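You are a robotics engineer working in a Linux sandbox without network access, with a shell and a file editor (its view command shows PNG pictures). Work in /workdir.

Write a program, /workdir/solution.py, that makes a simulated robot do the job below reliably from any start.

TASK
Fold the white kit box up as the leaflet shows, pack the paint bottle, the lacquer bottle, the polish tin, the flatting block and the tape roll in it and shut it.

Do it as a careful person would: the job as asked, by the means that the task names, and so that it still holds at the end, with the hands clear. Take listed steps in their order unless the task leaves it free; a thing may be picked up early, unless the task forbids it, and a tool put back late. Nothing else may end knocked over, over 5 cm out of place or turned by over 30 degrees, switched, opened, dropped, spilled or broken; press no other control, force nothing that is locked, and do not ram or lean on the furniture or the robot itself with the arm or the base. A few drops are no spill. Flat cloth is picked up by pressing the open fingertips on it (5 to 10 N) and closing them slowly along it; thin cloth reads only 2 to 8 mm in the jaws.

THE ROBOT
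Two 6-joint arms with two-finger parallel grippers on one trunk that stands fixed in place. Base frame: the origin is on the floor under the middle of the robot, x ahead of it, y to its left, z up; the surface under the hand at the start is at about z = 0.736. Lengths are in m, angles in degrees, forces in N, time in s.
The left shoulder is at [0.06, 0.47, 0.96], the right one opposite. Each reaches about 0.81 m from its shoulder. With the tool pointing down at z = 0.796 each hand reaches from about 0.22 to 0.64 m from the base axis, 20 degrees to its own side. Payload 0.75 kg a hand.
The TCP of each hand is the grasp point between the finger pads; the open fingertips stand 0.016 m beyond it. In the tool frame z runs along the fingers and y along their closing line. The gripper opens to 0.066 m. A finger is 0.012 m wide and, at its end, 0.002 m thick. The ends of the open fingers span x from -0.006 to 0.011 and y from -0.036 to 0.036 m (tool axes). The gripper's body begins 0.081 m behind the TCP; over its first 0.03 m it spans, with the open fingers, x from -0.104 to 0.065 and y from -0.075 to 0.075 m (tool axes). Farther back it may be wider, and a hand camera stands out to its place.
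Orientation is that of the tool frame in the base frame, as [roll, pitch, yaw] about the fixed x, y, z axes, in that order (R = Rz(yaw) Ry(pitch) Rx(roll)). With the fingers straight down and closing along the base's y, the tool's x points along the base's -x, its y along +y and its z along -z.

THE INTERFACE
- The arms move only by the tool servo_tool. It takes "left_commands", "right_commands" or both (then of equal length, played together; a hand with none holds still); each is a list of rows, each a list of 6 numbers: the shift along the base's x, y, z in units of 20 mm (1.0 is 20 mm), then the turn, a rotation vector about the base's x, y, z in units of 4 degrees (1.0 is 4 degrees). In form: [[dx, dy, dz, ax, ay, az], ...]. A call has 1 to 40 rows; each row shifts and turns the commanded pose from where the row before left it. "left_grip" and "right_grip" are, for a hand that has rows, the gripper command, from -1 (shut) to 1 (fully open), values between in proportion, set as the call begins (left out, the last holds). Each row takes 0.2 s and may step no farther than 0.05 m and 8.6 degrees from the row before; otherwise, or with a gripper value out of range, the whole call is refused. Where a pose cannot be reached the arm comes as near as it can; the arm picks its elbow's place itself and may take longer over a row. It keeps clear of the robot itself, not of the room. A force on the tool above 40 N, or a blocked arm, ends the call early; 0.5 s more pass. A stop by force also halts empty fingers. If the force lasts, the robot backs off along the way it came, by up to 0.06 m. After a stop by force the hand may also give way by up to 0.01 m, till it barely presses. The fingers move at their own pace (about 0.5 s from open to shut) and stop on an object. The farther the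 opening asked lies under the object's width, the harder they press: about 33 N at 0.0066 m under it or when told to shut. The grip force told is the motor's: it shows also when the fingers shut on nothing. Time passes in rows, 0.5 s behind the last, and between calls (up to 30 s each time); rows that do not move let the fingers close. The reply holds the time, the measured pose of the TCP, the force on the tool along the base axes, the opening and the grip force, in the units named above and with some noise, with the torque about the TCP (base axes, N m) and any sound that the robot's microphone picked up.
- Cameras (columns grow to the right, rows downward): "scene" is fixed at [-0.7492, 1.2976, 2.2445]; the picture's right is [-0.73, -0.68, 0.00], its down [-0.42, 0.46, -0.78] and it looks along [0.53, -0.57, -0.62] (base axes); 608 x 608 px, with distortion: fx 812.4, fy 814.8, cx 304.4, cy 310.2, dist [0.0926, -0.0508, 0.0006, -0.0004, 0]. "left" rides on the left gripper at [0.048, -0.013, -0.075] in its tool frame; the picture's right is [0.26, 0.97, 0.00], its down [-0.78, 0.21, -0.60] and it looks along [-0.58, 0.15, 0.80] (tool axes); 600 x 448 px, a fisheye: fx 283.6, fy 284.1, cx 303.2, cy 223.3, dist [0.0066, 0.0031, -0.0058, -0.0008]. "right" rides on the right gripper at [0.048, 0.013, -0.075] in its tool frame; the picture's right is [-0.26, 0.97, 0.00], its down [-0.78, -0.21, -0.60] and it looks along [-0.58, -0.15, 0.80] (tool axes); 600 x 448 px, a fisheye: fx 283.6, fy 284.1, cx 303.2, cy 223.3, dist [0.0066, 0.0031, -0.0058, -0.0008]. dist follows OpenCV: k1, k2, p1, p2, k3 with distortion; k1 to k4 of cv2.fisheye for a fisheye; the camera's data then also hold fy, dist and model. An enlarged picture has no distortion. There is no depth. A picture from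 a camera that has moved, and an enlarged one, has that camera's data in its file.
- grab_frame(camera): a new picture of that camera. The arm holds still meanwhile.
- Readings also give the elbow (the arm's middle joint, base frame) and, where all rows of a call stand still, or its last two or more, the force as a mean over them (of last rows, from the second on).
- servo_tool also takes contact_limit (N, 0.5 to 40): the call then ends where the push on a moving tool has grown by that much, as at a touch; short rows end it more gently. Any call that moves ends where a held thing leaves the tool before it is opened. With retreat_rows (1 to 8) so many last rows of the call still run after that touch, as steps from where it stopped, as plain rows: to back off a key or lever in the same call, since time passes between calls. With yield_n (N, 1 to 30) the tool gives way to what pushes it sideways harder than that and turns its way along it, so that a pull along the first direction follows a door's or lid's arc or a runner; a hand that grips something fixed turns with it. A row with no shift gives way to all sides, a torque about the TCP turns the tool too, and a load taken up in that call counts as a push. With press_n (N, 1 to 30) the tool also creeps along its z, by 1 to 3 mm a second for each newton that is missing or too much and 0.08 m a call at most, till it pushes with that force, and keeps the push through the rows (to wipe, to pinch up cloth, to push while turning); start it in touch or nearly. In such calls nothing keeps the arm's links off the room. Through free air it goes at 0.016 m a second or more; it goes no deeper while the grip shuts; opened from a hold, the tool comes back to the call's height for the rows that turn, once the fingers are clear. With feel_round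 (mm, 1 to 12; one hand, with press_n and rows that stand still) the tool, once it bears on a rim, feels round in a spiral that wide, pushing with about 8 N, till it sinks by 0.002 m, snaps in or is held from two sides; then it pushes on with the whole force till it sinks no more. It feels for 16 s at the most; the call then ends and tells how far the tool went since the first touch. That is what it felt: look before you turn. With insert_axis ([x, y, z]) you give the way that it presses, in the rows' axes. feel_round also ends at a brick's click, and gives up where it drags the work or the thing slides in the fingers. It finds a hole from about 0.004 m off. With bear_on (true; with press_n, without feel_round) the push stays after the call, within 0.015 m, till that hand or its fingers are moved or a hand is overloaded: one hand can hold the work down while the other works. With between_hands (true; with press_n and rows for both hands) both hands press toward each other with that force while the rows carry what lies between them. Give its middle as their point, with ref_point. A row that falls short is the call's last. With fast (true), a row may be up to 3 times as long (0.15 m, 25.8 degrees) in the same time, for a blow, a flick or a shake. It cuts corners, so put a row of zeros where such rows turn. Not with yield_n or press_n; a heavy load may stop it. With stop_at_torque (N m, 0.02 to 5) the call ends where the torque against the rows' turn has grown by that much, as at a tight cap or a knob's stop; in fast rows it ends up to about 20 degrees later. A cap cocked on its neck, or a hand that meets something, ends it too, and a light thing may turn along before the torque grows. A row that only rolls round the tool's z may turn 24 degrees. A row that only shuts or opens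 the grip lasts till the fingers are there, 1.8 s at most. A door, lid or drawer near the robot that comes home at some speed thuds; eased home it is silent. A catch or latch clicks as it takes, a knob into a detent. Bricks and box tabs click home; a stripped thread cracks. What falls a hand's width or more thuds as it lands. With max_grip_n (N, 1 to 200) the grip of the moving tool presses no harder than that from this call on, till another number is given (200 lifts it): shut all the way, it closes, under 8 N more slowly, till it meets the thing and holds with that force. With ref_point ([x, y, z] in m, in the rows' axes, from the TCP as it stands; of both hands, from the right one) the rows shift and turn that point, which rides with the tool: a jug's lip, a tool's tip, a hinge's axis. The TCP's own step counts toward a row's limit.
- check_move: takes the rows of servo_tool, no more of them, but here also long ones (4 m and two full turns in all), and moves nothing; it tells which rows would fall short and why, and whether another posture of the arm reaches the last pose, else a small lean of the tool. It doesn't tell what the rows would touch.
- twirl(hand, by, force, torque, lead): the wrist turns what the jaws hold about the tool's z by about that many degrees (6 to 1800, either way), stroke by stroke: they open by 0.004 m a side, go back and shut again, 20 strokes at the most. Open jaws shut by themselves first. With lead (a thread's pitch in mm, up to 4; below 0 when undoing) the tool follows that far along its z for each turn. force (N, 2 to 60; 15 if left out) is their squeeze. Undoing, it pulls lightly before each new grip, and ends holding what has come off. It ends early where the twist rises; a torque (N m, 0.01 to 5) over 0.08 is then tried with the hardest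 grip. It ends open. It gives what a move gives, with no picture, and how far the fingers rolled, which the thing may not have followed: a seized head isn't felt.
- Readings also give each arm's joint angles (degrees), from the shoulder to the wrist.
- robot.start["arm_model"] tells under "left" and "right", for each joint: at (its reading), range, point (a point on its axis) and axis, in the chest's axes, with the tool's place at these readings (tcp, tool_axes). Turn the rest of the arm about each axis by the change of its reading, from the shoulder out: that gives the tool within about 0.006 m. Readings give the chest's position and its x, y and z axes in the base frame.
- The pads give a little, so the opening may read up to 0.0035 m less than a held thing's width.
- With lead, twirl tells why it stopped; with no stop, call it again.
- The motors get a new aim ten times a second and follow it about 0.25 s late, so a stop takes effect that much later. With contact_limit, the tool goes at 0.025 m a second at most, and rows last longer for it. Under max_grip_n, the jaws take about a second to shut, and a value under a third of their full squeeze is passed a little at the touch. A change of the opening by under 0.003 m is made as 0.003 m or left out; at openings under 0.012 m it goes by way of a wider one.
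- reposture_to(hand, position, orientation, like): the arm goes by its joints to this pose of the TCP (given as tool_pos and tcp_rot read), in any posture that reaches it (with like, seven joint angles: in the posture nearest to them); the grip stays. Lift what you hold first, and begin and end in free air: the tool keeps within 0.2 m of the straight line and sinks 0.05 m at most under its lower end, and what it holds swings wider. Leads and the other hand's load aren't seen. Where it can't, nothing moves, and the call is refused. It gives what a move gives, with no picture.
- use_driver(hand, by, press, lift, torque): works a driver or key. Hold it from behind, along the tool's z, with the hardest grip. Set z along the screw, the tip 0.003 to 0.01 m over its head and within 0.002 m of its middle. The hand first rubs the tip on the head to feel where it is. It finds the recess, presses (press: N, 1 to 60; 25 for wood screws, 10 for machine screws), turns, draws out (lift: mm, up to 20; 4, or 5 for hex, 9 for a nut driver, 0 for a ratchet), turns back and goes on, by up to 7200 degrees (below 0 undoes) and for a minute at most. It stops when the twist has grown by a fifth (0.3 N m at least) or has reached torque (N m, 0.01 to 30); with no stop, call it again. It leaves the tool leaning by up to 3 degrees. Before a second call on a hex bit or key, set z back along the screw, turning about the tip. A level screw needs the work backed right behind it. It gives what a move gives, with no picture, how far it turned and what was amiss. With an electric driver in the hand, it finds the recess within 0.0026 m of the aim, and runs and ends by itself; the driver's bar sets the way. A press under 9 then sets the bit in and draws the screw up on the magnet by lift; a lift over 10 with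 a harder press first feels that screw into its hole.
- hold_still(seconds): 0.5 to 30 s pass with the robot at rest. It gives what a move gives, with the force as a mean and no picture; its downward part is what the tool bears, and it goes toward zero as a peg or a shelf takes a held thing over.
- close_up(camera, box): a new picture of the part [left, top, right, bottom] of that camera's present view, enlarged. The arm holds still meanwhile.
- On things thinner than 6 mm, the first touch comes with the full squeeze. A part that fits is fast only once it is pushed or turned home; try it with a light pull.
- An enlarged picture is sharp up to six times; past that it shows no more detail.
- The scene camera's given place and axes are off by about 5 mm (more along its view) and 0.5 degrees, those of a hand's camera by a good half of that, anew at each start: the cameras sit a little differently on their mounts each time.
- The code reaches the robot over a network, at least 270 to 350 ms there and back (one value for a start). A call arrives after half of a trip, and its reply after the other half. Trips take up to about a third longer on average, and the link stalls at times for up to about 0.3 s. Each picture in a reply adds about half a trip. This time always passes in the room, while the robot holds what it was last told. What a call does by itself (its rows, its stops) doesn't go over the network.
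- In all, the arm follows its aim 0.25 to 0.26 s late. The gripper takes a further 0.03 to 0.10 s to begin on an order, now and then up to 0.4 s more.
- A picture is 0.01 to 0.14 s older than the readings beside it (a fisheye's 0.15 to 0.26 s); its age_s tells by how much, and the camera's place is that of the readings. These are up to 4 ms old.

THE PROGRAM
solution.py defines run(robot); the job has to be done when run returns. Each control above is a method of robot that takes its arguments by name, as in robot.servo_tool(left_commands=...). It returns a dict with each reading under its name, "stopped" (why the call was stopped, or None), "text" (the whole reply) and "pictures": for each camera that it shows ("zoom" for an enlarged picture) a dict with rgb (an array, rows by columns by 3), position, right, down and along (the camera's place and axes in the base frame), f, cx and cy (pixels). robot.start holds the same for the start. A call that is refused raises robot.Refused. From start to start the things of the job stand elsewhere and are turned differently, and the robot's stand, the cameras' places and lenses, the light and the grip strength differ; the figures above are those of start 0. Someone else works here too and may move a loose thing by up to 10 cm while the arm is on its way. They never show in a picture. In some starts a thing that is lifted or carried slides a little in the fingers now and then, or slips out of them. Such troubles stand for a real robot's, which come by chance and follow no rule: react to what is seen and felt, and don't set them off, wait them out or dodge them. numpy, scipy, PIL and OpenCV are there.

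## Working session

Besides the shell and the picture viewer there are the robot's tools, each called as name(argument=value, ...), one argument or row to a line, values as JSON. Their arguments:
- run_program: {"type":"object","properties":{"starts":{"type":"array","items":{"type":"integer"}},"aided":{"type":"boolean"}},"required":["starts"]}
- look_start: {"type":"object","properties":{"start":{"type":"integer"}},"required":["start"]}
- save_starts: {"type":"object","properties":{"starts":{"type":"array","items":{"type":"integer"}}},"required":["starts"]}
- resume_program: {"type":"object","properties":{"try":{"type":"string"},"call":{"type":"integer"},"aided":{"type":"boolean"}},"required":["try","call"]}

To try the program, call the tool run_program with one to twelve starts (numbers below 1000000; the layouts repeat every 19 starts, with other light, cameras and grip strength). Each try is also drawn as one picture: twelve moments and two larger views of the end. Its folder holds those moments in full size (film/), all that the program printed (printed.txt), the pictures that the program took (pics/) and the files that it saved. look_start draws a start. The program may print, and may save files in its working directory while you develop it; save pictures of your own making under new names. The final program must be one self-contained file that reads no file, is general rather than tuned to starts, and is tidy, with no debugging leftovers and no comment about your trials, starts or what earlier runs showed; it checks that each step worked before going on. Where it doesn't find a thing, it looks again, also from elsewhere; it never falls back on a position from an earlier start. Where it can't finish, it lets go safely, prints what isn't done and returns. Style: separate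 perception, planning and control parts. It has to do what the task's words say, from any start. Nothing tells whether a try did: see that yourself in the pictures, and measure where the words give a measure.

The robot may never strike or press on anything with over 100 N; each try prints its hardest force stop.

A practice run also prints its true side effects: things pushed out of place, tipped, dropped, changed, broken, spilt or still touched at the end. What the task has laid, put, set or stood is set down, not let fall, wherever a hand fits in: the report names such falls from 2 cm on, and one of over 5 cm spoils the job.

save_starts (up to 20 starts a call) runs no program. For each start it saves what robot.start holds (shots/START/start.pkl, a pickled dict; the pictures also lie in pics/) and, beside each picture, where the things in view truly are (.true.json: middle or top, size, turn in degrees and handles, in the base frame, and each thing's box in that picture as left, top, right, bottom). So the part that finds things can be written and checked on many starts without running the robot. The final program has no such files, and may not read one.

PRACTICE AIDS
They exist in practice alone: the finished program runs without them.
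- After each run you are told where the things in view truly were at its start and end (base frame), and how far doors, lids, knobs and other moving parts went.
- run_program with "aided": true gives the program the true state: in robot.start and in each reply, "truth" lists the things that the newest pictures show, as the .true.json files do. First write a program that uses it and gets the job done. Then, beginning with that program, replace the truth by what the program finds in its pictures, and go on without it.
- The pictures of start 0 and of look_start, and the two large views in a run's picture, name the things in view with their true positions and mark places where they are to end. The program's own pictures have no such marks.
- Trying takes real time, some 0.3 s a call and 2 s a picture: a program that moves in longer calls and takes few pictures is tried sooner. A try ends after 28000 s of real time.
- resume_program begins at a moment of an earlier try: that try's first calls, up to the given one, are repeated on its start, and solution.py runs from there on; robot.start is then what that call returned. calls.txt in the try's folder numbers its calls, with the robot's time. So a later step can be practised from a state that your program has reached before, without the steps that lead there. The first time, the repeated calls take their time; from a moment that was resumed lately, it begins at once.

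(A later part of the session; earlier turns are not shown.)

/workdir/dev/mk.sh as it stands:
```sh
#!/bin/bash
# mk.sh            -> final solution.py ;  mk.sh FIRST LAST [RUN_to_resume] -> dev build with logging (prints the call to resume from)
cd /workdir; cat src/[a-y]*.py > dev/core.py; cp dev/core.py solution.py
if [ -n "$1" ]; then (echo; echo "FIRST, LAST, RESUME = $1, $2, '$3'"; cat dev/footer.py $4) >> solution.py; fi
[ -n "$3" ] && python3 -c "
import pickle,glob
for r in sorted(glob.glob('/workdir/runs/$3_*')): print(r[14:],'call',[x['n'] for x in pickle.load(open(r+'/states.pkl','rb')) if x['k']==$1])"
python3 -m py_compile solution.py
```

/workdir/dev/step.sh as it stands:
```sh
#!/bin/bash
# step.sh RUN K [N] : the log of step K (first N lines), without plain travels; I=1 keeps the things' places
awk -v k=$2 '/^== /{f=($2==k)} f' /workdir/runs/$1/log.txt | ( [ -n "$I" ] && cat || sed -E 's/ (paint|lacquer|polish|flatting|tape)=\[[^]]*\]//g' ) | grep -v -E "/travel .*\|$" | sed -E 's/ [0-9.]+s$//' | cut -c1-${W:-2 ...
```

resume_program(
  try="100_start91",
  call=497,
  aided=true,
)

```text
start 91: the program ran to its end; ended at 1198 s after 29 calls; force stops 0; side effects: none; picture: runs/105_start91/film.png
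truly, at the start (base frame, m): white kit box middle [0.523, -0.022, 0.742], turned 9.0 degrees; paint bottle middle [0.422, -0.351, 0.751], turned -122.0 degrees; white kit box inside top [0.522, -0.021, 0.743], turned 9.0 degrees; lacquer bottle middle [0.568, -0.415, 0.751], turned 169.0 degrees; polish tin middle [0.624, -0.28, 0.75], turned -45.0 degrees; flatting block middle [0.532, 0.389, 0.75], turned 123.0 degrees; tape roll middle [0.643, 0.414, 0.749], turned 48.0 degrees; white kit box left back ear middle [0.385, 0.07, 0.742], turned to 0.0 degrees (shut 90.0, open 0.0); white kit box left front ear middle [0.419, -0.152, 0.742], turned to -0.0 degrees (shut 90.0, open 0.0); white kit box left lid wing middle [0.379, 0.181, 0.742], turned to 0.0 degrees (shut 90.0, open 0.0); white kit box left side middle [0.402, -0.041, 0.742], turned to 0.0 degrees (shut 90.0, open 0.0); white kit box back wall middle [0.506, 0.089, 0.742], turned to -0.0 degrees (shut 90.0, open 0.0); white kit box lid middle [0.49, 0.194, 0.742], turned to -0.0 degrees (shut 90.0, open 0.0); white kit box front wall middle [0.54, -0.133, 0.742], turned to -0.0 degrees (shut 90.0, open 0.0); white kit box wall top middle [0.544, -0.162, 0.742], turned to -0.0 degrees (shut 90.0, open 0.0); white kit box inner wall middle [0.548, -0.19, 0.742], turned to -0.0 degrees (shut 90.0, open 0.0)
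truly, at the end (base frame, m): white kit box middle [0.431, -0.048, 0.742], turned 0.0 degrees; white kit box wall top middle [0.431, -0.131, 0.794], turned to 80.0 degrees (shut 90.0, open 0.0); white kit box front wall middle [0.431, -0.135, 0.768], turned to 89.5 degrees (shut 90.0, open 0.0); white kit box back wall middle [0.431, 0.04, 0.768], turned to 87.5 degrees (shut 90.0, open 0.0); white kit box inner wall middle [0.431, -0.128, 0.769], turned to 99.1 degrees (shut 90.0, open 0.0); white kit box lid flap middle [0.431, -0.123, 0.772], turned to 87.2 degrees (shut 90.0, open 0.0); white kit box lid middle [0.431, -0.041, 0.793], turned to 92.5 degrees (shut 90.0, open 0.0); white kit box right lid wing middle [0.521, -0.044, 0.773], turned to 94.2 degrees (shut 90.0, open 0.0); white kit box right side middle [0.528, -0.048, 0.768], turned to 89.3 degrees (shut 90.0, open 0.0)
truly, parts that move: white kit box left back ear turns from 90 (shut) to 0 (open) degrees: 0 at the start, 0 to 90.4 on the way, 89.6 at the end; white kit box left front ear turns from 90 (shut) to 0 (open) degrees: -0 at the start, -0 to 90.6 on the way, 89.6 at the end; white kit box left lid wing turns from 90 (shut) to 0 (open) degrees: 0 at the start, 0 to 91.8 on the way, 91.5 at the end; white kit box left side turns from 90 (shut) to 0 (open) degrees: 0 at the start, 0 to 89.3 on the way, 89.3 at the end; white kit box back wall turns from 90 (shut) to 0 (open) degrees: -0 at the start, -0 to 90.5 on the way, 87.5 at the end; white kit box lid turns from 90 (shut) to 0 (open) degrees: -0 at the start, -2.5 to 92.5 on the way, 92.5 at the end; white kit box front wall turns from 90 (shut) to 0 (open) degrees: -0 at the start, -0 to 90.2 on the way, 89.5 at the end; white kit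 box wall top turns from 90 (shut) to 0 (open) degrees: -0 at the start, -0 to 80 on the way, 80 at the end
```

```bash
cd /workdir && for r in 105_start91; do dev/step.sh $r 21 40 | cut -c1-170; done
```

```text
== 21 shut the lid call 497 t=1124
498 inspect/travel l[-1 332 196] e[-1 2 -4] F[-11 2 -2] w66 r[0 -150 128] e[0 0 -2] F[2 2 5] w66 | front=90 rim=80 inner=99 back=21 lid=-2 flap=44 s+=89 w+=95 s-=89 w-=92
LOOK [2, 3] ok fit [78] [430.6 -41.8 -0.1] d[0.6 -1.8 -0.1] back=20(21)
501 fold_lid_over/travel r[5 -152 133] e[4 -2 -1] F[0 0 -7] w66 | fe+=90 fe-=90
503 shut/fold_lid_over r[-1 -93 32] e[-2 -1 -2] F[-9 -6 6] w60 | be-=88
505 shut/fold_lid_over l[0 117 80] e[0 3 -3] F[-10 9 4] w6 | back=70 lid=7 be+=88
506 shut/fold_lid_over l[-1 100 66] e[-1 6 -4] F[-9 10 4] w34 | back=87
507 shut/fold_lid_over l[4 72 55] e[4 5 2] F[-9 12 7] w34 | back=90 lid=55 be+=90 be-=90 box=[432 -44 0 0]
509 shut/fold_lid_over r[0 -148 147] e[-1 0 1] F[-2 0 -9] w60 |
512 shut/tuck_flap_in l[1 75 51] e[1 3 -2] F[-8 8 4] w34 r[1 -74 111] e[1 2 0] F[13 12 -2] w56 | lid=64
513 shut/tuck_flap_in l[0 75 51] e[0 3 -3] F[-9 8 4] w34 r[1 -63 63] e[1 3 0] F[-11 -12 2] w56 | lid=86 flap=94 box=[431 -46 0 0]
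515 inspect/travel r[1 -150 128] e[1 0 -2] F[12 9 -2] w66 | back=88 lid=88 flap=91
LOOK [19] ok fit [80] [431.2 -48.5 -0.2] d[0.2 -1.5 -0.2] back=91(88) lid=86(88)
517 inspect/travel l[-2 79 83] e[-2 2 -2] F[-1 0 -7] w34 | box=[431 -48 0 0]
LOOK [22, 23] ok fit [80] [431.3 -49.8 -0.3] d[0.3 -1.8 -0.3] back=89(87) lid=88(89)
522 shut r[0 -45 54] e[0 0 0] F[1 0 6] w0 | lid=92 flap=87
LOOK [28, 29] ok fit [81] [429.2 -50.1 -0.7] d[-1.8 -2.1 -0.7] back=90(88) lid=88(92)
```

```bash
cd /workdir; dev/mk.sh 0 99
```

```text
(no output)
```

run_program(
  starts=[75,80,96,97,98,99,100,101,102,103,104,105],
  aided=true,
)

```text
start 75: the program ran to its end; ended at 1226 s after 529 calls; force stops 1, the hardest at 49 N; side effects: none; picture: runs/106_start75/film.png
truly, at the start (base frame, m): white kit box middle [0.487, -0.022, 0.75], turned 21.0 degrees; paint bottle middle [0.402, -0.261, 0.759], turned -90.0 degrees; white kit box inside top [0.486, -0.02, 0.751], turned 21.0 degrees; lacquer bottle middle [0.456, -0.373, 0.759], turned -58.0 degrees; polish tin middle [0.633, -0.448, 0.758], turned -75.0 degrees; flatting block middle [0.566, 0.533, 0.758], turned 91.0 degrees; tape roll middle [0.472, 0.458, 0.757], turned -64.0 degrees; white kit box left front ear middle [0.413, -0.17, 0.75], turned to -0.0 degrees (shut 90.0, open 0.0); white kit box left side middle [0.373, -0.065, 0.75], turned to 0.0 degrees (shut 90.0, open 0.0); white kit box front wall middle [0.527, -0.127, 0.75], turned to -0.0 degrees (shut 90.0, open 0.0); white kit box wall top middle [0.537, -0.154, 0.75], turned to -0.0 degrees (shut 90.0, open 0.0); white kit box left lid wing middle [0.303, 0.147, 0.75], turned to 0.0 degrees (shut 90.0, open 0.0); white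 kit box inner wall middle [0.547, -0.18, 0.75], turned to -0.0 degrees (shut 90.0, open 0.0); white kit box left back ear middle [0.333, 0.039, 0.75], turned to 0.0 degrees (shut 90.0, open 0.0); white kit box lid middle [0.409, 0.183, 0.75], turned to -0.0 degrees (shut 90.0, open 0.0); white kit box back wall middle [0.447, 0.083, 0.75], turned to -0.0 degrees (shut 90.0, open 0.0)
truly, at the end (base frame, m): white kit box wall top middle [0.418, -0.128, 0.801], turned to 91.6 degrees (shut 90.0, open 0.0); white kit box front wall middle [0.418, -0.131, 0.775], turned to 89.4 degrees (shut 90.0, open 0.0); white kit box inner wall middle [0.418, -0.124, 0.775], turned to 87.6 degrees (shut 90.0, open 0.0); white kit box lid flap middle [0.418, -0.119, 0.777], turned to 86.3 degrees (shut 90.0, open 0.0); white kit box left side middle [0.32, -0.046, 0.775], turned to 89.5 degrees (shut 90.0, open 0.0); white kit box left lid wing middle [0.326, -0.042, 0.779], turned to 95.1 degrees (shut 90.0, open 0.0); white kit box lid middle [0.416, -0.037, 0.799], turned to 93.4 degrees (shut 90.0, open 0.0); white kit box back wall middle [0.415, 0.044, 0.775], turned to 87.6 degrees (shut 90.0, open 0.0); white kit box right side middle [0.513, -0.042, 0.775], turned to 89.5 degrees (shut 90.0, open 0.0)
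truly, parts that move: white kit box left front ear turns from 90 (shut) to 0 (open) degrees: -0 at the start, -20.9 to 151.4 on the way, 89.6 at the end; white kit box left side turns from 90 (shut) to 0 (open) degrees: 0 at the start, 0 to 143.6 on the way, 89.5 at the end; white kit box front wall turns from 90 (shut) to 0 (open) degrees: -0 at the start, -0 to 91 on the way, 89.4 at the end; white kit box wall top turns from 90 (shut) to 0 (open) degrees: -0 at the start, -0 to 93.5 on the way, 91.6 at the end; white kit box left lid wing turns from 90 (shut) to 0 (open) degrees: 0 at the start, -0.8 to 160.2 on the way, 95.1 at the end; white kit box inner wall turns from 90 (shut) to 0 (open) degrees: -0 at the start, -0 to 110.2 on the way, 87.6 at the end; white kit box left back ear turns from 90 (shut) to 0 (open) degrees: 0 at the start, -8.6 to 144.5 on the way, 89.4 at the end; white kit box lid turns from 90 (shut) to 0 (open) degrees: -0 at the start, -2.2 to 93.4 on the way, 93.4 at the end
make room: stopped in row 7 (right hand): the held thing left the tool; the commanded pose is now the measured one
lay the blank out: stopped in row 2 (left hand): the force on the tool passed its limit at 49 N (the readings are from after the stop); the commanded pose is now the measured one

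start 80: the program ran to its end; ended at 754 s after 335 calls; force stops 0; side effects: none; picture: runs/106_start80/film.png
truly, at the start (base frame, m): white kit box middle [0.369, -0.116, 0.738], turned 11.0 degrees; paint bottle middle [0.317, -0.388, 0.748], turned -111.0 degrees; white kit box inside top [0.368, -0.114, 0.74], turned 11.0 degrees; lacquer bottle middle [0.304, -0.492, 0.748], turned 40.0 degrees; polish tin middle [0.509, -0.397, 0.747], turned -84.0 degrees; flatting block middle [0.405, 0.342, 0.747], turned -79.0 degrees; tape roll middle [0.384, 0.449, 0.746], turned -152.0 degrees; white kit box inner wall middle [0.4, -0.282, 0.738], turned to -0.0 degrees (shut 90.0, open 0.0); white kit box wall top middle [0.395, -0.254, 0.738], turned to -0.0 degrees (shut 90.0, open 0.0); white kit box front wall middle [0.39, -0.226, 0.738], turned to -0.0 degrees (shut 90.0, open 0.0); white kit box lid middle [0.328, 0.1, 0.738], turned to 0.0 degrees (shut 90.0, open 0.0); white kit box back wall middle [0.348, -0.005, 0.738], turned to -0.0 degrees (shut 90.0, open 0.0); white kit box right front ear middle [0.51, -0.203, 0.738], turned to -0.0 degrees (shut 90.0, open 0.0); white kit box right lid wing middle [0.437, 0.124, 0.738], turned to 0.0 degrees (shut 90.0, open 0.0); white kit box left front ear middle [0.27, -0.249, 0.738], turned to -0.0 degrees (shut 90.0, open 0.0); white kit box right back ear middle [0.468, 0.017, 0.738], turned to 0.0 degrees (shut 90.0, open 0.0)
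truly, at the end (base frame, m): white kit box middle [0.414, -0.047, 0.738], turned 4.0 degrees; paint bottle middle [0.317, -0.388, 0.748], turned -111.0 degrees; white kit box inside top [0.414, -0.045, 0.74], turned 4.0 degrees; lacquer bottle middle [0.304, -0.492, 0.748], turned 40.0 degrees; polish tin middle [0.509, -0.397, 0.747], turned -84.0 degrees; flatting block middle [0.458, 0.384, 0.747], turned -79.0 degrees; tape roll middle [0.384, 0.449, 0.746], turned -152.0 degrees; white kit box lid flap middle [0.394, 0.274, 0.738], turned to 0.0 degrees (shut 90.0, open 0.0); white kit box wall top middle [0.421, -0.166, 0.781], turned to 29.3 degrees (shut 90.0, open 0.0); white kit box inner wall middle [0.42, -0.145, 0.798], turned to 67.8 degrees (shut 90.0, open 0.0); white kit box left front ear middle [0.35, -0.134, 0.766], turned to 90.3 degrees (shut 90.0, open 0.0); white kit box front wall middle [0.42, -0.149, 0.758], turned to 51.1 degrees (shut 90.0, open 0.0); white kit box lid middle [0.4, 0.172, 0.738], turned to -0.0 degrees (shut 90.0, open 0.0); white kit box left lid wing middle [0.288, 0.168, 0.738], turned to 0.1 degrees (shut 90.0, open 0.0); white kit box right front ear middle [0.488, -0.126, 0.766], turned to 89.2 degrees (shut 90.0, open 0.0); white kit box right lid wing middle [0.511, 0.182, 0.738], turned to 0.1 degrees (shut 90.0, open 0.0)
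truly, parts that move: white kit box inner wall turns from 90 (shut) to 0 (open) degrees: -0 at the start, -0 to 115.1 on the way, 67.8 at the end; white kit box wall top turns from 90 (shut) to 0 (open) degrees: -0 at the start, -0 to 97.3 on the way, 29.3 at the end; white kit box front wall turns from 90 (shut) to 0 (open) degrees: -0 at the start, -0 to 91.3 on the way, 51.1 at the end; white kit box lid turns from 90 (shut) to 0 (open) degrees: 0 at the start, -0.1 to 0 on the way, -0 at the end; white kit box back wall turns from 90 (shut) to 0 (open) degrees: -0 at the start, -0.1 to 0.1 on the way, -0 at the end; white kit box right front ear turns from 90 (shut) to 0 (open) degrees: -0 at the start, -18 to 149.3 on the way, 89.2 at the end; white kit box right lid wing turns from 90 (shut) to 0 (open) degrees: 0 at the start, 0 to 0.1 on the way, 0.1 at the end; white kit box left front ear turns from 90 (shut) to 0 (open) degrees: -0 at the start, -19.3 to 150.8 on the way, 90.3 at the end
lock the front wall: the inner wall doesn't fold down
lock the front wall: stopped in row 3 (right hand): the held thing left the tool; the commanded pose is now the measured one
lock the front wall: stopped in row 3 (right hand): the held thing left the tool; the commanded pose is now the measured one
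lock the front wall: the inner wall doesn't fold down
FAILED 9 lock the front wall

start 96: the program ran to its end; ended at 1177 s after 516 calls; force stops 0; side effects: none; picture: runs/106_start96/film.png
truly, at the start (base frame, m): white kit box middle [0.43, -0.096, 0.733], turned 14.0 degrees; paint bottle middle [0.547, -0.428, 0.742], turned 160.0 degrees; white kit box inside top [0.43, -0.095, 0.734], turned 14.0 degrees; lacquer bottle middle [0.48, -0.359, 0.742], turned 2.0 degrees; polish tin middle [0.674, -0.299, 0.741], turned 50.0 degrees; flatting block middle [0.308, 0.335, 0.741], turned 126.0 degrees; tape roll middle [0.427, 0.452, 0.74], turned 109.0 degrees; white kit box left front ear middle [0.338, -0.234, 0.733], turned to -0.0 degrees (shut 90.0, open 0.0); white kit box wall top middle [0.463, -0.233, 0.733], turned to -0.0 degrees (shut 90.0, open 0.0); white kit box inner wall middle [0.47, -0.261, 0.733], turned to -0.0 degrees (shut 90.0, open 0.0); white kit box front wall middle [0.456, -0.205, 0.733], turned to -0.0 degrees (shut 90.0, open 0.0); white kit box left side middle [0.311, -0.125, 0.733], turned to 0.0 degrees (shut 90.0, open 0.0); white kit box lid middle [0.378, 0.117, 0.733], turned to 0.0 degrees (shut 90.0, open 0.0); white kit box left lid wing middle [0.269, 0.094, 0.733], turned to 0.0 degrees (shut 90.0, open 0.0); white kit box lid flap middle [0.354, 0.216, 0.733], turned to 0.0 degrees (shut 90.0, open 0.0); white kit box back wall middle [0.403, 0.013, 0.733], turned to -0.0 degrees (shut 90.0, open 0.0)
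truly, at the end (base frame, m): white kit box middle [0.409, -0.049, 0.733], turned -1.0 degrees; white kit box wall top middle [0.408, -0.133, 0.784], turned to 88.7 degrees (shut 90.0, open 0.0); white kit box front wall middle [0.408, -0.136, 0.758], turned to 89.4 degrees (shut 90.0, open 0.0); white kit box inner wall middle [0.409, -0.129, 0.759], turned to 90.5 degrees (shut 90.0, open 0.0); white kit box lid flap middle [0.409, -0.124, 0.763], turned to 87.3 degrees (shut 90.0, open 0.0); white kit box lid middle [0.409, -0.042, 0.784], turned to 92.3 degrees (shut 90.0, open 0.0); white kit box left lid wing middle [0.319, -0.044, 0.764], turned to 95.9 degrees (shut 90.0, open 0.0); white kit box left side middle [0.312, -0.048, 0.758], turned to 89.2 degrees (shut 90.0, open 0.0); white kit box back wall middle [0.41, 0.039, 0.758], turned to 87.5 degrees (shut 90.0, open 0.0); white kit box right side middle [0.506, -0.05, 0.758], turned to 89.4 degrees (shut 90.0, open 0.0)
truly, parts that move: white kit box left front ear turns from 90 (shut) to 0 (open) degrees: -0 at the start, -20.2 to 152.5 on the way, 89.6 at the end; white kit box wall top turns from 90 (shut) to 0 (open) degrees: -0 at the start, -0 to 91.8 on the way, 88.7 at the end; white kit box inner wall turns from 90 (shut) to 0 (open) degrees: -0 at the start, -0 to 121 on the way, 90.5 at the end; white kit box front wall turns from 90 (shut) to 0 (open) degrees: -0 at the start, -0 to 92.1 on the way, 89.4 at the end; white kit box left side turns from 90 (shut) to 0 (open) degrees: 0 at the start, 0 to 143.3 on the way, 89.2 at the end; white kit box lid turns from 90 (shut) to 0 (open) degrees: 0 at the start, -1.9 to 92.3 on the way, 92.3 at the end; white kit box left lid wing turns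 from 90 (shut) to 0 (open) degrees: 0 at the start, 0 to 161.8 on the way, 95.9 at the end; white kit box lid flap turns from 90 (shut) to 0 (open) degrees: 0 at the start, 0 to 96.5 on the way, 87.3 at the end

start 97: the program ran to its end; ended at 1265 s after 574 calls; force stops 0; side effects: none; picture: runs/106_start97/film.png
truly, at the start (base frame, m): white kit box middle [0.386, -0.033, 0.747], turned -21.0 degrees; paint bottle middle [0.328, -0.468, 0.757], turned 158.0 degrees; white kit box inside top [0.387, -0.032, 0.749], turned -21.0 degrees; lacquer bottle middle [0.255, -0.353, 0.757], turned 73.0 degrees; polish tin middle [0.405, -0.339, 0.756], turned -3.0 degrees; flatting block middle [0.379, 0.376, 0.756], turned -61.0 degrees; tape roll middle [0.379, 0.499, 0.755], turned -119.0 degrees; white kit box left back ear middle [0.311, 0.114, 0.747], turned to 0.0 degrees (shut 90.0, open 0.0); white kit box left lid wing middle [0.36, 0.214, 0.747], turned to 0.0 degrees (shut 90.0, open 0.0); white kit box back wall middle [0.426, 0.072, 0.747], turned to -0.0 degrees (shut 90.0, open 0.0); white kit box left side middle [0.272, 0.009, 0.747], turned to 0.0 degrees (shut 90.0, open 0.0); white kit box lid middle [0.463, 0.172, 0.747], turned to 0.0 degrees (shut 90.0, open 0.0); white kit box inner wall middle [0.327, -0.192, 0.747], turned to -0.0 degrees (shut 90.0, open 0.0); white kit box wall top middle [0.337, -0.166, 0.747], turned to -0.0 degrees (shut 90.0, open 0.0); white kit box front wall middle [0.347, -0.139, 0.747], turned to -0.0 degrees (shut 90.0, open 0.0); white kit box right front ear middle [0.461, -0.182, 0.747], turned to -0.0 degrees (shut 90.0, open 0.0)
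truly, at the end (base frame, m): white kit box wall top middle [0.395, -0.14, 0.798], turned to 86.0 degrees (shut 90.0, open 0.0); white kit box front wall middle [0.395, -0.143, 0.773], turned to 89.4 degrees (shut 90.0, open 0.0); white kit box inner wall middle [0.395, -0.136, 0.773], turned to 93.1 degrees (shut 90.0, open 0.0); white kit box lid middle [0.396, -0.051, 0.796], turned to 91.2 degrees (shut 90.0, open 0.0); white kit box left side middle [0.299, -0.055, 0.773], turned to 89.3 degrees (shut 90.0, open 0.0); white kit box back wall middle [0.397, 0.03, 0.773], turned to 90.0 degrees (shut 90.0, open 0.0); white kit box right side middle [0.493, -0.058, 0.773], turned to 89.3 degrees (shut 90.0, open 0.0); parts box middle [0.677, -0.554, 0.806], turned -104.0 degrees
truly, parts that move: white kit box left back ear turns from 90 (shut) to 0 (open) degrees: 0 at the start, -8.8 to 148.4 on the way, 89.6 at the end; white kit box left lid wing turns from 90 (shut) to 0 (open) degrees: 0 at the start, 0 to 161.9 on the way, 96.4 at the end; white kit box back wall turns from 90 (shut) to 0 (open) degrees: -0 at the start, -0.2 to 90.5 on the way, 90 at the end; white kit box left side turns from 90 (shut) to 0 (open) degrees: 0 at the start, 0 to 143.7 on the way, 89.3 at the end; white kit box lid turns from 90 (shut) to 0 (open) degrees: 0 at the start, -2.3 to 91.2 on the way, 91.2 at the end; white kit box inner wall turns from 90 (shut) to 0 (open) degrees: -0 at the start, -0 to 122.5 on the way, 93.1 at the end; white kit box wall top turns from 90 (shut) to 0 (open) degrees: -0 at the start, -0 to 89.3 on the way, 86 at the end; white kit box front wall turns from 90 (shut) to 0 (open) degrees: -0 at the start, -0 to 92.3 on the way, 89.4 at the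 end
pack the paint bottle: the paint bottle lies askew

start 98: the program ran to its end; ended at 1317 s after 590 calls; force stops 0; side effects: none; picture: runs/106_start98/film.png
truly, at the start (base frame, m): white kit box middle [0.446, 0.1, 0.746], turned -4.0 degrees; paint bottle middle [0.381, -0.228, 0.755], turned 158.0 degrees; white kit box inside top [0.446, 0.102, 0.747], turned -4.0 degrees; lacquer bottle middle [0.485, -0.271, 0.755], turned 11.0 degrees; polish tin middle [0.605, -0.165, 0.754], turned -48.0 degrees; flatting block middle [0.305, 0.55, 0.754], turned -27.0 degrees; tape roll middle [0.417, 0.528, 0.753], turned -5.0 degrees; white kit box left back ear middle [0.331, 0.219, 0.746], turned to 0.0 degrees (shut 90.0, open 0.0); white kit box left lid wing middle [0.348, 0.329, 0.746], turned to 0.0 degrees (shut 90.0, open 0.0); white kit box back wall middle [0.453, 0.212, 0.746], turned to -0.0 degrees (shut 90.0, open 0.0); white kit box left side middle [0.324, 0.108, 0.746], turned to 0.0 degrees (shut 90.0, open 0.0); white kit box lid middle [0.459, 0.319, 0.746], turned to 0.0 degrees (shut 90.0, open 0.0); white kit box left front ear middle [0.317, -0.005, 0.746], turned to -0.0 degrees (shut 90.0, open 0.0); white kit box inner wall middle [0.435, -0.069, 0.746], turned to -0.0 degrees (shut 90.0, open 0.0); white kit box wall top middle [0.437, -0.041, 0.746], turned to -0.0 degrees (shut 90.0, open 0.0); white kit box front wall middle [0.439, -0.012, 0.746], turned to -0.0 degrees (shut 90.0, open 0.0)
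truly, at the end (base frame, m): white kit box wall top middle [0.411, -0.13, 0.797], turned to 86.2 degrees (shut 90.0, open 0.0); white kit box front wall middle [0.411, -0.133, 0.772], turned to 89.4 degrees (shut 90.0, open 0.0); white kit box inner wall middle [0.411, -0.126, 0.772], turned to 93.0 degrees (shut 90.0, open 0.0); white kit box lid flap middle [0.411, -0.122, 0.776], turned to 87.3 degrees (shut 90.0, open 0.0); white kit box lid middle [0.41, -0.039, 0.797], turned to 92.3 degrees (shut 90.0, open 0.0); white kit box left lid wing middle [0.321, -0.044, 0.777], turned to 96.6 degrees (shut 90.0, open 0.0); white kit box left side middle [0.313, -0.048, 0.772], turned to 89.2 degrees (shut 90.0, open 0.0); white kit box back wall middle [0.409, 0.041, 0.772], turned to 87.5 degrees (shut 90.0, open 0.0); white kit box right side middle [0.507, -0.045, 0.772], turned to 89.2 degrees (shut 90.0, open 0.0); leaflet middle [0.746, 0.305, 0.877], turned -98.0 degrees
truly, parts that move: white kit box left back ear turns from 90 (shut) to 0 (open) degrees: 0 at the start, -5.9 to 147.7 on the way, 89.5 at the end; white kit box left lid wing turns from 90 (shut) to 0 (open) degrees: 0 at the start, 0 to 162.6 on the way, 96.6 at the end; white kit box back wall turns from 90 (shut) to 0 (open) degrees: -0 at the start, -0.1 to 90.5 on the way, 87.5 at the end; white kit box left side turns from 90 (shut) to 0 (open) degrees: 0 at the start, 0 to 142.3 on the way, 89.2 at the end; white kit box lid turns from 90 (shut) to 0 (open) degrees: 0 at the start, -2.4 to 92.3 on the way, 92.3 at the end; white kit box left front ear turns from 90 (shut) to 0 (open) degrees: -0 at the start, -17.4 to 149.8 on the way, 89.6 at the end; white kit box inner wall turns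 from 90 (shut) to 0 (open) degrees: -0 at the start, -0 to 118.8 on the way, 93 at the end; white kit box wall top turns from 90 (shut) to 0 (open) degrees: -0 at the start, -0 to 88.6 on the way, 86.2 at the end

start 99: the program ran to its end; ended at 1185 s after 544 calls; force stops 0; side effects: none; picture: runs/106_start99/film.png
truly, at the start (base frame, m): white kit box middle [0.369, -0.116, 0.732], turned 11.0 degrees; paint bottle middle [0.317, -0.388, 0.741], turned -111.0 degrees; white kit box inside top [0.368, -0.114, 0.733], turned 11.0 degrees; lacquer bottle middle [0.304, -0.492, 0.741], turned 40.0 degrees; polish tin middle [0.509, -0.397, 0.74], turned -84.0 degrees; flatting block middle [0.405, 0.342, 0.74], turned -79.0 degrees; tape roll middle [0.384, 0.449, 0.739], turned -152.0 degrees; white kit box inner wall middle [0.401, -0.282, 0.732], turned to -0.0 degrees (shut 90.0, open 0.0); white kit box wall top middle [0.395, -0.254, 0.732], turned to -0.0 degrees (shut 90.0, open 0.0); white kit box right lid wing middle [0.437, 0.124, 0.732], turned to 0.0 degrees (shut 90.0, open 0.0); white kit box front wall middle [0.39, -0.226, 0.732], turned to -0.0 degrees (shut 90.0, open 0.0); white kit box lid middle [0.328, 0.1, 0.732], turned to 0.0 degrees (shut 90.0, open 0.0); white kit box right back ear middle [0.468, 0.017, 0.732], turned to 0.0 degrees (shut 90.0, open 0.0); white kit box back wall middle [0.348, -0.005, 0.732], turned to -0.0 degrees (shut 90.0, open 0.0); white kit box right front ear middle [0.51, -0.203, 0.732], turned to -0.0 degrees (shut 90.0, open 0.0); white kit box lid flap middle [0.309, 0.201, 0.732], turned to 0.0 degrees (shut 90.0, open 0.0)
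truly, at the end (base frame, m): white kit box middle [0.406, -0.056, 0.732], turned 1.0 degrees; white kit box wall top middle [0.407, -0.139, 0.783], turned to 85.1 degrees (shut 90.0, open 0.0); white kit box front wall middle [0.407, -0.143, 0.758], turned to 89.5 degrees (shut 90.0, open 0.0); white kit box inner wall middle [0.407, -0.136, 0.758], turned to 94.1 degrees (shut 90.0, open 0.0); white kit box lid flap middle [0.407, -0.131, 0.762], turned to 87.3 degrees (shut 90.0, open 0.0); white kit box lid middle [0.406, -0.049, 0.783], turned to 92.4 degrees (shut 90.0, open 0.0); white kit box left lid wing middle [0.316, -0.053, 0.763], turned to 94.4 degrees (shut 90.0, open 0.0); white kit box left side middle [0.31, -0.057, 0.758], turned to 89.2 degrees (shut 90.0, open 0.0); white kit box back wall middle [0.406, 0.032, 0.758], turned to 87.5 degrees (shut 90.0, open 0.0); white kit box right side middle [0.503, -0.055, 0.758], turned to 89.2 degrees (shut 90.0, open 0.0); leaflet middle [0.731, -0.123, 0.863], turned -103.0 degrees
truly, parts that move: white kit box inner wall turns from 90 (shut) to 0 (open) degrees: -0 at the start, -0 to 123.2 on the way, 94.1 at the end; white kit box wall top turns from 90 (shut) to 0 (open) degrees: -0 at the start, -0 to 87.8 on the way, 85.1 at the end; white kit box right lid wing turns from 90 (shut) to 0 (open) degrees: 0 at the start, 0 to 161.3 on the way, 95.6 at the end; white kit box front wall turns from 90 (shut) to 0 (open) degrees: -0 at the start, -0 to 91.7 on the way, 89.5 at the end; white kit box lid turns from 90 (shut) to 0 (open) degrees: 0 at the start, -2 to 92.4 on the way, 92.4 at the end; white kit box right back ear turns from 90 (shut) to 0 (open) degrees: 0 at the start, -0.7 to 149.1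 on the way, 89.5 at the end; white kit box back wall turns from 90 (shut) to 0 (open) degrees: -0 at the start, -0.3 to 90.5 on the way, 87.5 at the end; white kit box right front ear turns from 90 (shut) to 0 (open) degrees: -0 at the start, -11.4 to 149.9 on the way, 89.6 at the end

start 100: the program ran to its end; ended at 1156 s after 517 calls; force stops 0; side effects: none; picture: runs/106_start100/film.png
truly, at the start (base frame, m): white kit box middle [0.435, -0.19, 0.75], turned -11.0 degrees; paint bottle middle [0.242, -0.477, 0.76], turned 154.0 degrees; white kit box inside top [0.435, -0.189, 0.752], turned -11.0 degrees; lacquer bottle middle [0.476, -0.443, 0.76], turned 23.0 degrees; polish tin middle [0.425, -0.591, 0.759], turned -169.0 degrees; flatting block middle [0.481, 0.206, 0.759], turned 172.0 degrees; tape roll middle [0.366, 0.233, 0.758], turned 41.0 degrees; white kit box left back ear middle [0.338, -0.056, 0.75], turned to 0.0 degrees (shut 90.0, open 0.0); white kit box left lid wing middle [0.37, 0.05, 0.75], turned to 0.0 degrees (shut 90.0, open 0.0); white kit box back wall middle [0.457, -0.08, 0.75], turned to -0.0 degrees (shut 90.0, open 0.0); white kit box lid middle [0.479, 0.025, 0.75], turned to 0.0 degrees (shut 90.0, open 0.0); white kit box left side middle [0.315, -0.166, 0.75], turned to 0.0 degrees (shut 90.0, open 0.0); white kit box lid flap middle [0.499, 0.125, 0.75], turned to 0.0 degrees (shut 90.0, open 0.0); white kit box right lid wing middle [0.589, 0.006, 0.75], turned to 0.0 degrees (shut 90.0, open 0.0); white kit box right back ear middle [0.577, -0.105, 0.75], turned to 0.0 degrees (shut 90.0, open 0.0); white kit box inner wall middle [0.402, -0.356, 0.75], turned to -0.0 degrees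 (shut 90.0, open 0.0)
truly, at the end (base frame, m): white kit box wall top middle [0.397, -0.128, 0.801], turned to 92.5 degrees (shut 90.0, open 0.0); white kit box front wall middle [0.397, -0.132, 0.776], turned to 89.4 degrees (shut 90.0, open 0.0); white kit box inner wall middle [0.397, -0.125, 0.776], turned to 86.7 degrees (shut 90.0, open 0.0); white kit box lid middle [0.396, -0.038, 0.8], turned to 93.4 degrees (shut 90.0, open 0.0); white kit box left side middle [0.299, -0.046, 0.776], turned to 89.5 degrees (shut 90.0, open 0.0); white kit box back wall middle [0.395, 0.043, 0.776], turned to 87.6 degrees (shut 90.0, open 0.0); white kit box right side middle [0.493, -0.044, 0.776], turned to 89.6 degrees (shut 90.0, open 0.0)
truly, parts that move: white kit box left back ear turns from 90 (shut) to 0 (open) degrees: 0 at the start, -10 to 148.3 on the way, 89.4 at the end; white kit box left lid wing turns from 90 (shut) to 0 (open) degrees: 0 at the start, 0 to 161.7 on the way, 95.8 at the end; white kit box back wall turns from 90 (shut) to 0 (open) degrees: -0 at the start, -0.3 to 90.5 on the way, 87.6 at the end; white kit box lid turns from 90 (shut) to 0 (open) degrees: 0 at the start, -1.9 to 93.4 on the way, 93.4 at the end; white kit box left side turns from 90 (shut) to 0 (open) degrees: 0 at the start, 0 to 144.4 on the way, 89.5 at the end; white kit box lid flap turns from 90 (shut) to 0 (open) degrees: 0 at the start, 0 to 95.8 on the way, 86.3 at the end; white kit box right lid wing turns from 90 (shut) to 0 (open) degrees: 0 at the start, 0 to 160 on the way, 94.8 at the end; white kit box right back ear turns from 90 (shut) to 0 (open) degrees: 0 at the start, -0.9 to 148.8 on the way, 89.4 at the end

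start 101: the program ran to its end; ended at 1118 s after 489 calls; force stops 0; side effects: none; picture: runs/106_start101/film.png
truly, at the start (base frame, m): white kit box middle [0.39, -0.05, 0.747], turned 0.0 degrees; paint bottle middle [0.35, -0.336, 0.756], turned -85.0 degrees; white kit box inside top [0.39, -0.049, 0.748], turned 0.0 degrees; lacquer bottle middle [0.384, -0.455, 0.756], turned -91.0 degrees; polish tin middle [0.49, -0.34, 0.755], turned 131.0 degrees; flatting block middle [0.283, 0.336, 0.755], turned -37.0 degrees; tape roll middle [0.444, 0.369, 0.754], turned 100.0 degrees; white kit box inner wall middle [0.39, -0.22, 0.747], turned to -0.0 degrees (shut 90.0, open 0.0); white kit box wall top middle [0.39, -0.191, 0.747], turned to -0.0 degrees (shut 90.0, open 0.0); white kit box front wall middle [0.39, -0.163, 0.747], turned to -0.0 degrees (shut 90.0, open 0.0); white kit box right front ear middle [0.512, -0.163, 0.747], turned to -0.0 degrees (shut 90.0, open 0.0); white kit box left front ear middle [0.268, -0.163, 0.747], turned to -0.0 degrees (shut 90.0, open 0.0); white kit box left back ear middle [0.268, 0.062, 0.747], turned to 0.0 degrees (shut 90.0, open 0.0); white kit box left lid wing middle [0.279, 0.172, 0.747], turned to 0.0 degrees (shut 90.0, open 0.0); white kit box back wall middle [0.39, 0.062, 0.747], turned to -0.0 degrees (shut 90.0, open 0.0); white kit box left side middle [0.268, -0.05, 0.747], turned to 0.0 degrees (shut 90.0, open 0.0)
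truly, at the end (base frame, m): white kit box wall top middle [0.398, -0.133, 0.798], turned to 89.8 degrees (shut 90.0, open 0.0); white kit box front wall middle [0.398, -0.136, 0.773], turned to 89.4 degrees (shut 90.0, open 0.0); white kit box inner wall middle [0.398, -0.129, 0.773], turned to 89.4 degrees (shut 90.0, open 0.0); white kit box lid flap middle [0.398, -0.125, 0.775], turned to 86.6 degrees (shut 90.0, open 0.0); white kit box lid middle [0.398, -0.043, 0.797], turned to 93.1 degrees (shut 90.0, open 0.0); white kit box left side middle [0.302, -0.05, 0.773], turned to 89.4 degrees (shut 90.0, open 0.0); white kit box left lid wing middle [0.308, -0.046, 0.777], turned to 94.7 degrees (shut 90.0, open 0.0); white kit box back wall middle [0.398, 0.038, 0.773], turned to 87.6 degrees (shut 90.0, open 0.0); white kit box right side middle [0.495, -0.05, 0.773], turned to 89.4 degrees (shut 90.0, open 0.0)
truly, parts that move: white kit box inner wall turns from 90 (shut) to 0 (open) degrees: -0 at the start, -0 to 117.1 on the way, 89.4 at the end; white kit box wall top turns from 90 (shut) to 0 (open) degrees: -0 at the start, -0 to 92.6 on the way, 89.8 at the end; white kit box front wall turns from 90 (shut) to 0 (open) degrees: -0 at the start, -0 to 91.5 on the way, 89.4 at the end; white kit box right front ear turns from 90 (shut) to 0 (open) degrees: -0 at the start, -12.5 to 149.8 on the way, 89.6 at the end; white kit box left front ear turns from 90 (shut) to 0 (open) degrees: -0 at the start, -23.1 to 149.1 on the way, 89.6 at the end; white kit box left back ear turns from 90 (shut) to 0 (open) degrees: 0 at the start, -10.1 to 148.5 on the way, 89.5 at the end; white kit box left lid wing turns from 90 (shut) to 0 (open) degrees: 0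 at the start, 0 to 159.6 on the way, 94.7 at the end; white kit box back wall turns from 90 (shut) to 0 (open) degrees: -0 at the start, -0 to 90.5 on the way, 87.6 at the end

start 102: the program ran to its end; ended at 1167 s after 511 calls; force stops 0; side effects: none; picture: runs/106_start102/film.png
truly, at the start (base frame, m): white kit box middle [0.4, 0.053, 0.74], turned -173.0 degrees; paint bottle middle [0.38, -0.348, 0.75], turned 126.0 degrees; white kit box inside top [0.401, 0.052, 0.742], turned -173.0 degrees; lacquer bottle middle [0.334, -0.531, 0.75], turned -17.0 degrees; polish tin middle [0.258, -0.351, 0.749], turned -64.0 degrees; flatting block middle [0.512, 0.312, 0.749], turned 119.0 degrees; tape roll middle [0.389, 0.318, 0.748], turned 57.0 degrees; white kit box right side middle [0.279, 0.038, 0.74], turned to 0.0 degrees (shut 90.0, open 0.0); white kit box front wall middle [0.387, 0.165, 0.74], turned to -0.0 degrees (shut 90.0, open 0.0); white kit box right front ear middle [0.266, 0.15, 0.74], turned to -0.0 degrees (shut 90.0, open 0.0); white kit box wall top middle [0.383, 0.193, 0.74], turned to -0.0 degrees (shut 90.0, open 0.0); white kit box back wall middle [0.414, -0.058, 0.74], turned to -0.0 degrees (shut 90.0, open 0.0); white kit box right back ear middle [0.293, -0.072, 0.74], turned to 0.0 degrees (shut 90.0, open 0.0); white kit box inner wall middle [0.38, 0.222, 0.74], turned to -0.0 degrees (shut 90.0, open 0.0); white kit box left side middle [0.522, 0.068, 0.74], turned to 0.0 degrees (shut 90.0, open 0.0); white kit box left front ear middle [0.508, 0.18, 0.74], turned to -0.0 degrees (shut 90.0, open 0.0)
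truly, at the end (base frame, m): white kit box middle [0.402, 0.059, 0.74], turned -180.0 degrees; white kit box wall top middle [0.402, 0.143, 0.792], turned to 86.3 degrees (shut 90.0, open 0.0); white kit box front wall middle [0.402, 0.146, 0.766], turned to 89.4 degrees (shut 90.0, open 0.0); white kit box lid flap middle [0.402, 0.135, 0.771], turned to 87.3 degrees (shut 90.0, open 0.0); white kit box lid middle [0.402, 0.052, 0.792], turned to 92.3 degrees (shut 90.0, open 0.0); white kit box right side middle [0.305, 0.059, 0.766], turned to 89.2 degrees (shut 90.0, open 0.0); white kit box back wall middle [0.402, -0.028, 0.766], turned to 87.6 degrees (shut 90.0, open 0.0); white kit box left side middle [0.499, 0.06, 0.766], turned to 89.2 degrees (shut 90.0, open 0.0)
truly, parts that move: white kit box right side turns from 90 (shut) to 0 (open) degrees: 0 at the start, 0 to 143.8 on the way, 89.2 at the end; white kit box front wall turns from 90 (shut) to 0 (open) degrees: -0 at the start, -0 to 91.9 on the way, 89.4 at the end; white kit box right front ear turns from 90 (shut) to 0 (open) degrees: -0 at the start, -21.4 to 149.3 on the way, 89.6 at the end; white kit box wall top turns from 90 (shut) to 0 (open) degrees: -0 at the start, -0 to 89.6 on the way, 86.3 at the end; white kit box back wall turns from 90 (shut) to 0 (open) degrees: -0 at the start, -0.1 to 90.5 on the way, 87.6 at the end; white kit box right back ear turns from 90 (shut) to 0 (open) degrees: 0 at the start, -9 to 146.6 on the way, 89.6 at the end; white kit box inner wall turns from 90 (shut) to 0 (open) degrees: -0 at the start, -0 to 121.1 on the way, 92.9 at the end; white kit box left side turns from 90 (shut) to 0 (open) degrees: 0 at the start, 0 to 140.9 on the way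, 89.2 at the end

start 103: the program ran to its end; ended at 1207 s after 533 calls; force stops 0; side effects: none; picture: runs/106_start103/film.png
truly, at the start (base frame, m): white kit box middle [0.443, 0.04, 0.749], turned 179.0 degrees; paint bottle middle [0.252, -0.272, 0.758], turned 13.0 degrees; white kit box inside top [0.443, 0.039, 0.75], turned 179.0 degrees; lacquer bottle middle [0.508, -0.37, 0.758], turned 93.0 degrees; polish tin middle [0.321, -0.366, 0.757], turned 127.0 degrees; flatting block middle [0.358, 0.351, 0.757], turned -30.0 degrees; tape roll middle [0.528, 0.355, 0.756], turned -81.0 degrees; white kit box front wall middle [0.445, 0.153, 0.749], turned to -0.0 degrees (shut 90.0, open 0.0); white kit box wall top middle [0.446, 0.181, 0.749], turned to -0.0 degrees (shut 90.0, open 0.0); white kit box right front ear middle [0.323, 0.155, 0.749], turned to -0.0 degrees (shut 90.0, open 0.0); white kit box inner wall middle [0.446, 0.21, 0.749], turned to -0.0 degrees (shut 90.0, open 0.0); white kit box right side middle [0.321, 0.043, 0.749], turned to 0.0 degrees (shut 90.0, open 0.0); white kit box right lid wing middle [0.327, -0.18, 0.749], turned to 0.0 degrees (shut 90.0, open 0.0); white kit box left front ear middle [0.567, 0.15, 0.749], turned to -0.0 degrees (shut 90.0, open 0.0); white kit box lid middle [0.438, -0.179, 0.749], turned to 0.0 degrees (shut 90.0, open 0.0); white kit box lid flap middle [0.436, -0.281, 0.749], turned to 0.0 degrees (shut 90.0, open 0.0)
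truly, at the end (base frame, m): white kit box wall top middle [0.402, 0.13, 0.8], turned to 92.2 degrees (shut 90.0, open 0.0); white kit box front wall middle [0.402, 0.134, 0.775], turned to 89.4 degrees (shut 90.0, open 0.0); white kit box inner wall middle [0.402, 0.127, 0.775], turned to 87.0 degrees (shut 90.0, open 0.0); white kit box lid flap middle [0.402, 0.122, 0.778], turned to 87.1 degrees (shut 90.0, open 0.0); white kit box lid middle [0.401, 0.04, 0.8], turned to 92.6 degrees (shut 90.0, open 0.0); white kit box right side middle [0.304, 0.048, 0.775], turned to 89.5 degrees (shut 90.0, open 0.0); white kit box back wall middle [0.4, -0.041, 0.775], turned to 87.6 degrees (shut 90.0, open 0.0); white kit box left side middle [0.498, 0.046, 0.775], turned to 89.7 degrees (shut 90.0, open 0.0)
truly, parts that move: white kit box front wall turns from 90 (shut) to 0 (open) degrees: -0 at the start, -0 to 91.2 on the way, 89.4 at the end; white kit box wall top turns from 90 (shut) to 0 (open) degrees: -0 at the start, -0 to 98 on the way, 92.2 at the end; white kit box right front ear turns from 90 (shut) to 0 (open) degrees: -0 at the start, -23.8 to 150.9 on the way, 89.6 at the end; white kit box inner wall turns from 90 (shut) to 0 (open) degrees: -0 at the start, -0 to 109.4 on the way, 87 at the end; white kit box right side turns from 90 (shut) to 0 (open) degrees: 0 at the start, 0 to 144.7 on the way, 89.5 at the end; white kit box right lid wing turns from 90 (shut) to 0 (open) degrees: 0 at the start, 0 to 160.5 on the way, 95.1 at the end; white kit box left front ear turns from 90 (shut) to 0 (open) degrees: -0 at the start, -19.7 to 151.4 on the way, 89.6 at the end; white kit box lid turns from 90 (shut) to 0 (open) degrees: 0 at the start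, -2 to 92.6 on the way, 92.6 at the end

start 104: the program ran to its end; ended at 1173 s after 519 calls; force stops 0; side effects: none; picture: runs/106_start104/film.png
truly, at the start (base frame, m): white kit box middle [0.474, -0.001, 0.739], turned -6.0 degrees; paint bottle middle [0.333, -0.261, 0.748], turned 138.0 degrees; white kit box inside top [0.475, 0.001, 0.74], turned -6.0 degrees; lacquer bottle middle [0.592, -0.313, 0.748], turned 154.0 degrees; polish tin middle [0.421, -0.301, 0.747], turned -78.0 degrees; flatting block middle [0.593, 0.488, 0.747], turned 178.0 degrees; tape roll middle [0.47, 0.432, 0.746], turned 148.0 degrees; white kit box inner wall middle [0.457, -0.17, 0.739], turned to -0.0 degrees (shut 90.0, open 0.0); white kit box wall top middle [0.46, -0.142, 0.739], turned to -0.0 degrees (shut 90.0, open 0.0); white kit box left front ear middle [0.342, -0.101, 0.739], turned to -0.0 degrees (shut 90.0, open 0.0); white kit box front wall middle [0.463, -0.113, 0.739], turned to -0.0 degrees (shut 90.0, open 0.0); white kit box left lid wing middle [0.386, 0.232, 0.739], turned to 0.0 degrees (shut 90.0, open 0.0); white kit box left side middle [0.353, 0.011, 0.739], turned to 0.0 degrees (shut 90.0, open 0.0); white kit box left back ear middle [0.364, 0.123, 0.739], turned to 0.0 degrees (shut 90.0, open 0.0); white kit box right front ear middle [0.584, -0.125, 0.739], turned to -0.0 degrees (shut 90.0, open 0.0); white kit box lid middle [0.497, 0.217, 0.739], turned to 0.0 degrees (shut 90.0, open 0.0)
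truly, at the end (base frame, m): white kit box wall top middle [0.4, -0.143, 0.79], turned to 84.7 degrees (shut 90.0, open 0.0); white kit box front wall middle [0.4, -0.146, 0.765], turned to 89.5 degrees (shut 90.0, open 0.0); white kit box inner wall middle [0.4, -0.139, 0.765], turned to 94.4 degrees (shut 90.0, open 0.0); white kit box lid flap middle [0.4, -0.134, 0.767], turned to 86.8 degrees (shut 90.0, open 0.0); white kit box lid middle [0.4, -0.052, 0.789], turned to 92.9 degrees (shut 90.0, open 0.0); white kit box left lid wing middle [0.31, -0.055, 0.769], turned to 95.4 degrees (shut 90.0, open 0.0); white kit box left side middle [0.303, -0.059, 0.765], turned to 89.3 degrees (shut 90.0, open 0.0); white kit box right side middle [0.497, -0.059, 0.765], turned to 89.3 degrees (shut 90.0, open 0.0); white kit box back wall middle [0.4, 0.029, 0.765], turned to 87.6 degrees (shut 90.0, open 0.0)
truly, parts that move: white kit box inner wall turns from 90 (shut) to 0 (open) degrees: -0 at the start, -0 to 121.4 on the way, 94.4 at the end; white kit box wall top turns from 90 (shut) to 0 (open) degrees: -0 at the start, -0 to 87.6 on the way, 84.7 at the end; white kit box left front ear turns from 90 (shut) to 0 (open) degrees: -0 at the start, -22.5 to 151.6 on the way, 89.6 at the end; white kit box front wall turns from 90 (shut) to 0 (open) degrees: -0 at the start, -0 to 92.5 on the way, 89.5 at the end; white kit box left lid wing turns from 90 (shut) to 0 (open) degrees: 0 at the start, 0 to 160.9 on the way, 95.4 at the end; white kit box left side turns from 90 (shut) to 0 (open) degrees: 0 at the start, 0 to 144.2 on the way, 89.3 at the end; white kit box left back ear turns from 90 (shut) to 0 (open) degrees: 0 at the start, -9.6 to 149.6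 on the way, 89.6 at the end; white kit box right front ear turns from 90 (shut) to 0 (open) degrees: -0 at the start, -13.6 to 150.4 on the way, 89.6 at the end

start 105: the program ran to its end; ended at 1269 s after 544 calls; force stops 0; side effects: none; picture: runs/106_start105/film.png
truly, at the start (base frame, m): white kit box middle [0.356, -0.071, 0.732], turned -3.0 degrees; paint bottle middle [0.385, -0.389, 0.741], turned -23.0 degrees; white kit box inside top [0.356, -0.069, 0.733], turned -3.0 degrees; lacquer bottle middle [0.548, -0.428, 0.741], turned 76.0 degrees; polish tin middle [0.374, -0.474, 0.74], turned -59.0 degrees; flatting block middle [0.376, 0.354, 0.74], turned -115.0 degrees; tape roll middle [0.537, 0.278, 0.739], turned -12.0 degrees; white kit box inner wall middle [0.347, -0.24, 0.732], turned to -0.0 degrees (shut 90.0, open 0.0); white kit box wall top middle [0.348, -0.212, 0.732], turned to -0.0 degrees (shut 90.0, open 0.0); white kit box front wall middle [0.35, -0.183, 0.732], turned to -0.0 degrees (shut 90.0, open 0.0); white kit box right front ear middle [0.472, -0.189, 0.732], turned to -0.0 degrees (shut 90.0, open 0.0); white kit box back wall middle [0.361, 0.042, 0.732], turned to -0.0 degrees (shut 90.0, open 0.0); white kit box left front ear middle [0.228, -0.177, 0.732], turned to -0.0 degrees (shut 90.0, open 0.0); white kit box lid middle [0.367, 0.148, 0.732], turned to 0.0 degrees (shut 90.0, open 0.0); white kit box left back ear middle [0.24, 0.047, 0.732], turned to 0.0 degrees (shut 90.0, open 0.0); white kit box right back ear middle [0.483, 0.035, 0.732], turned to 0.0 degrees (shut 90.0, open 0.0)
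truly, at the end (base frame, m): white kit box middle [0.426, -0.053, 0.732], turned 0.0 degrees; white kit box wall top middle [0.426, -0.136, 0.783], turned to 92.8 degrees (shut 90.0, open 0.0); white kit box front wall middle [0.426, -0.14, 0.758], turned to 89.4 degrees (shut 90.0, open 0.0); white kit box inner wall middle [0.426, -0.132, 0.757], turned to 86.4 degrees (shut 90.0, open 0.0); white kit box lid flap middle [0.426, -0.128, 0.762], turned to 87.1 degrees (shut 90.0, open 0.0); white kit box left side middle [0.329, -0.053, 0.758], turned to 89.6 degrees (shut 90.0, open 0.0); white kit box lid middle [0.426, -0.046, 0.783], turned to 92.5 degrees (shut 90.0, open 0.0); white kit box back wall middle [0.426, 0.035, 0.758], turned to 87.5 degrees (shut 90.0, open 0.0); white kit box right lid wing middle [0.516, -0.049, 0.763], turned to 95.3 degrees (shut 90.0, open 0.0); white kit box right side middle [0.523, -0.053, 0.758], turned to 89.6 degrees (shut 90.0, open 0.0)
truly, parts that move: white kit box inner wall turns from 90 (shut) to 0 (open) degrees: -0 at the start, -0 to 109.3 on the way, 86.4 at the end; white kit box wall top turns from 90 (shut) to 0 (open) degrees: -0 at the start, -0 to 97.1 on the way, 92.8 at the end; white kit box front wall turns from 90 (shut) to 0 (open) degrees: -0 at the start, -0 to 91.3 on the way, 89.4 at the end; white kit box right front ear turns from 90 (shut) to 0 (open) degrees: -0 at the start, -16.1 to 151.5 on the way, 89.6 at the end; white kit box back wall turns from 90 (shut) to 0 (open) degrees: -0 at the start, -0 to 90.6 on the way, 87.5 at the end; white kit box left front ear turns from 90 (shut) to 0 (open) degrees: -0 at the start, -22.4 to 148.4 on the way, 89.6 at the end; white kit box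 lid turns from 90 (shut) to 0 (open) degrees: 0 at the start, -2.4 to 92.5 on the way, 92.5 at the end; white kit box left back ear turns from 90 (shut) to 0 (open) degrees: 0 at the start, -9.5 to 147.1 on the way, 89.4 at the end
```

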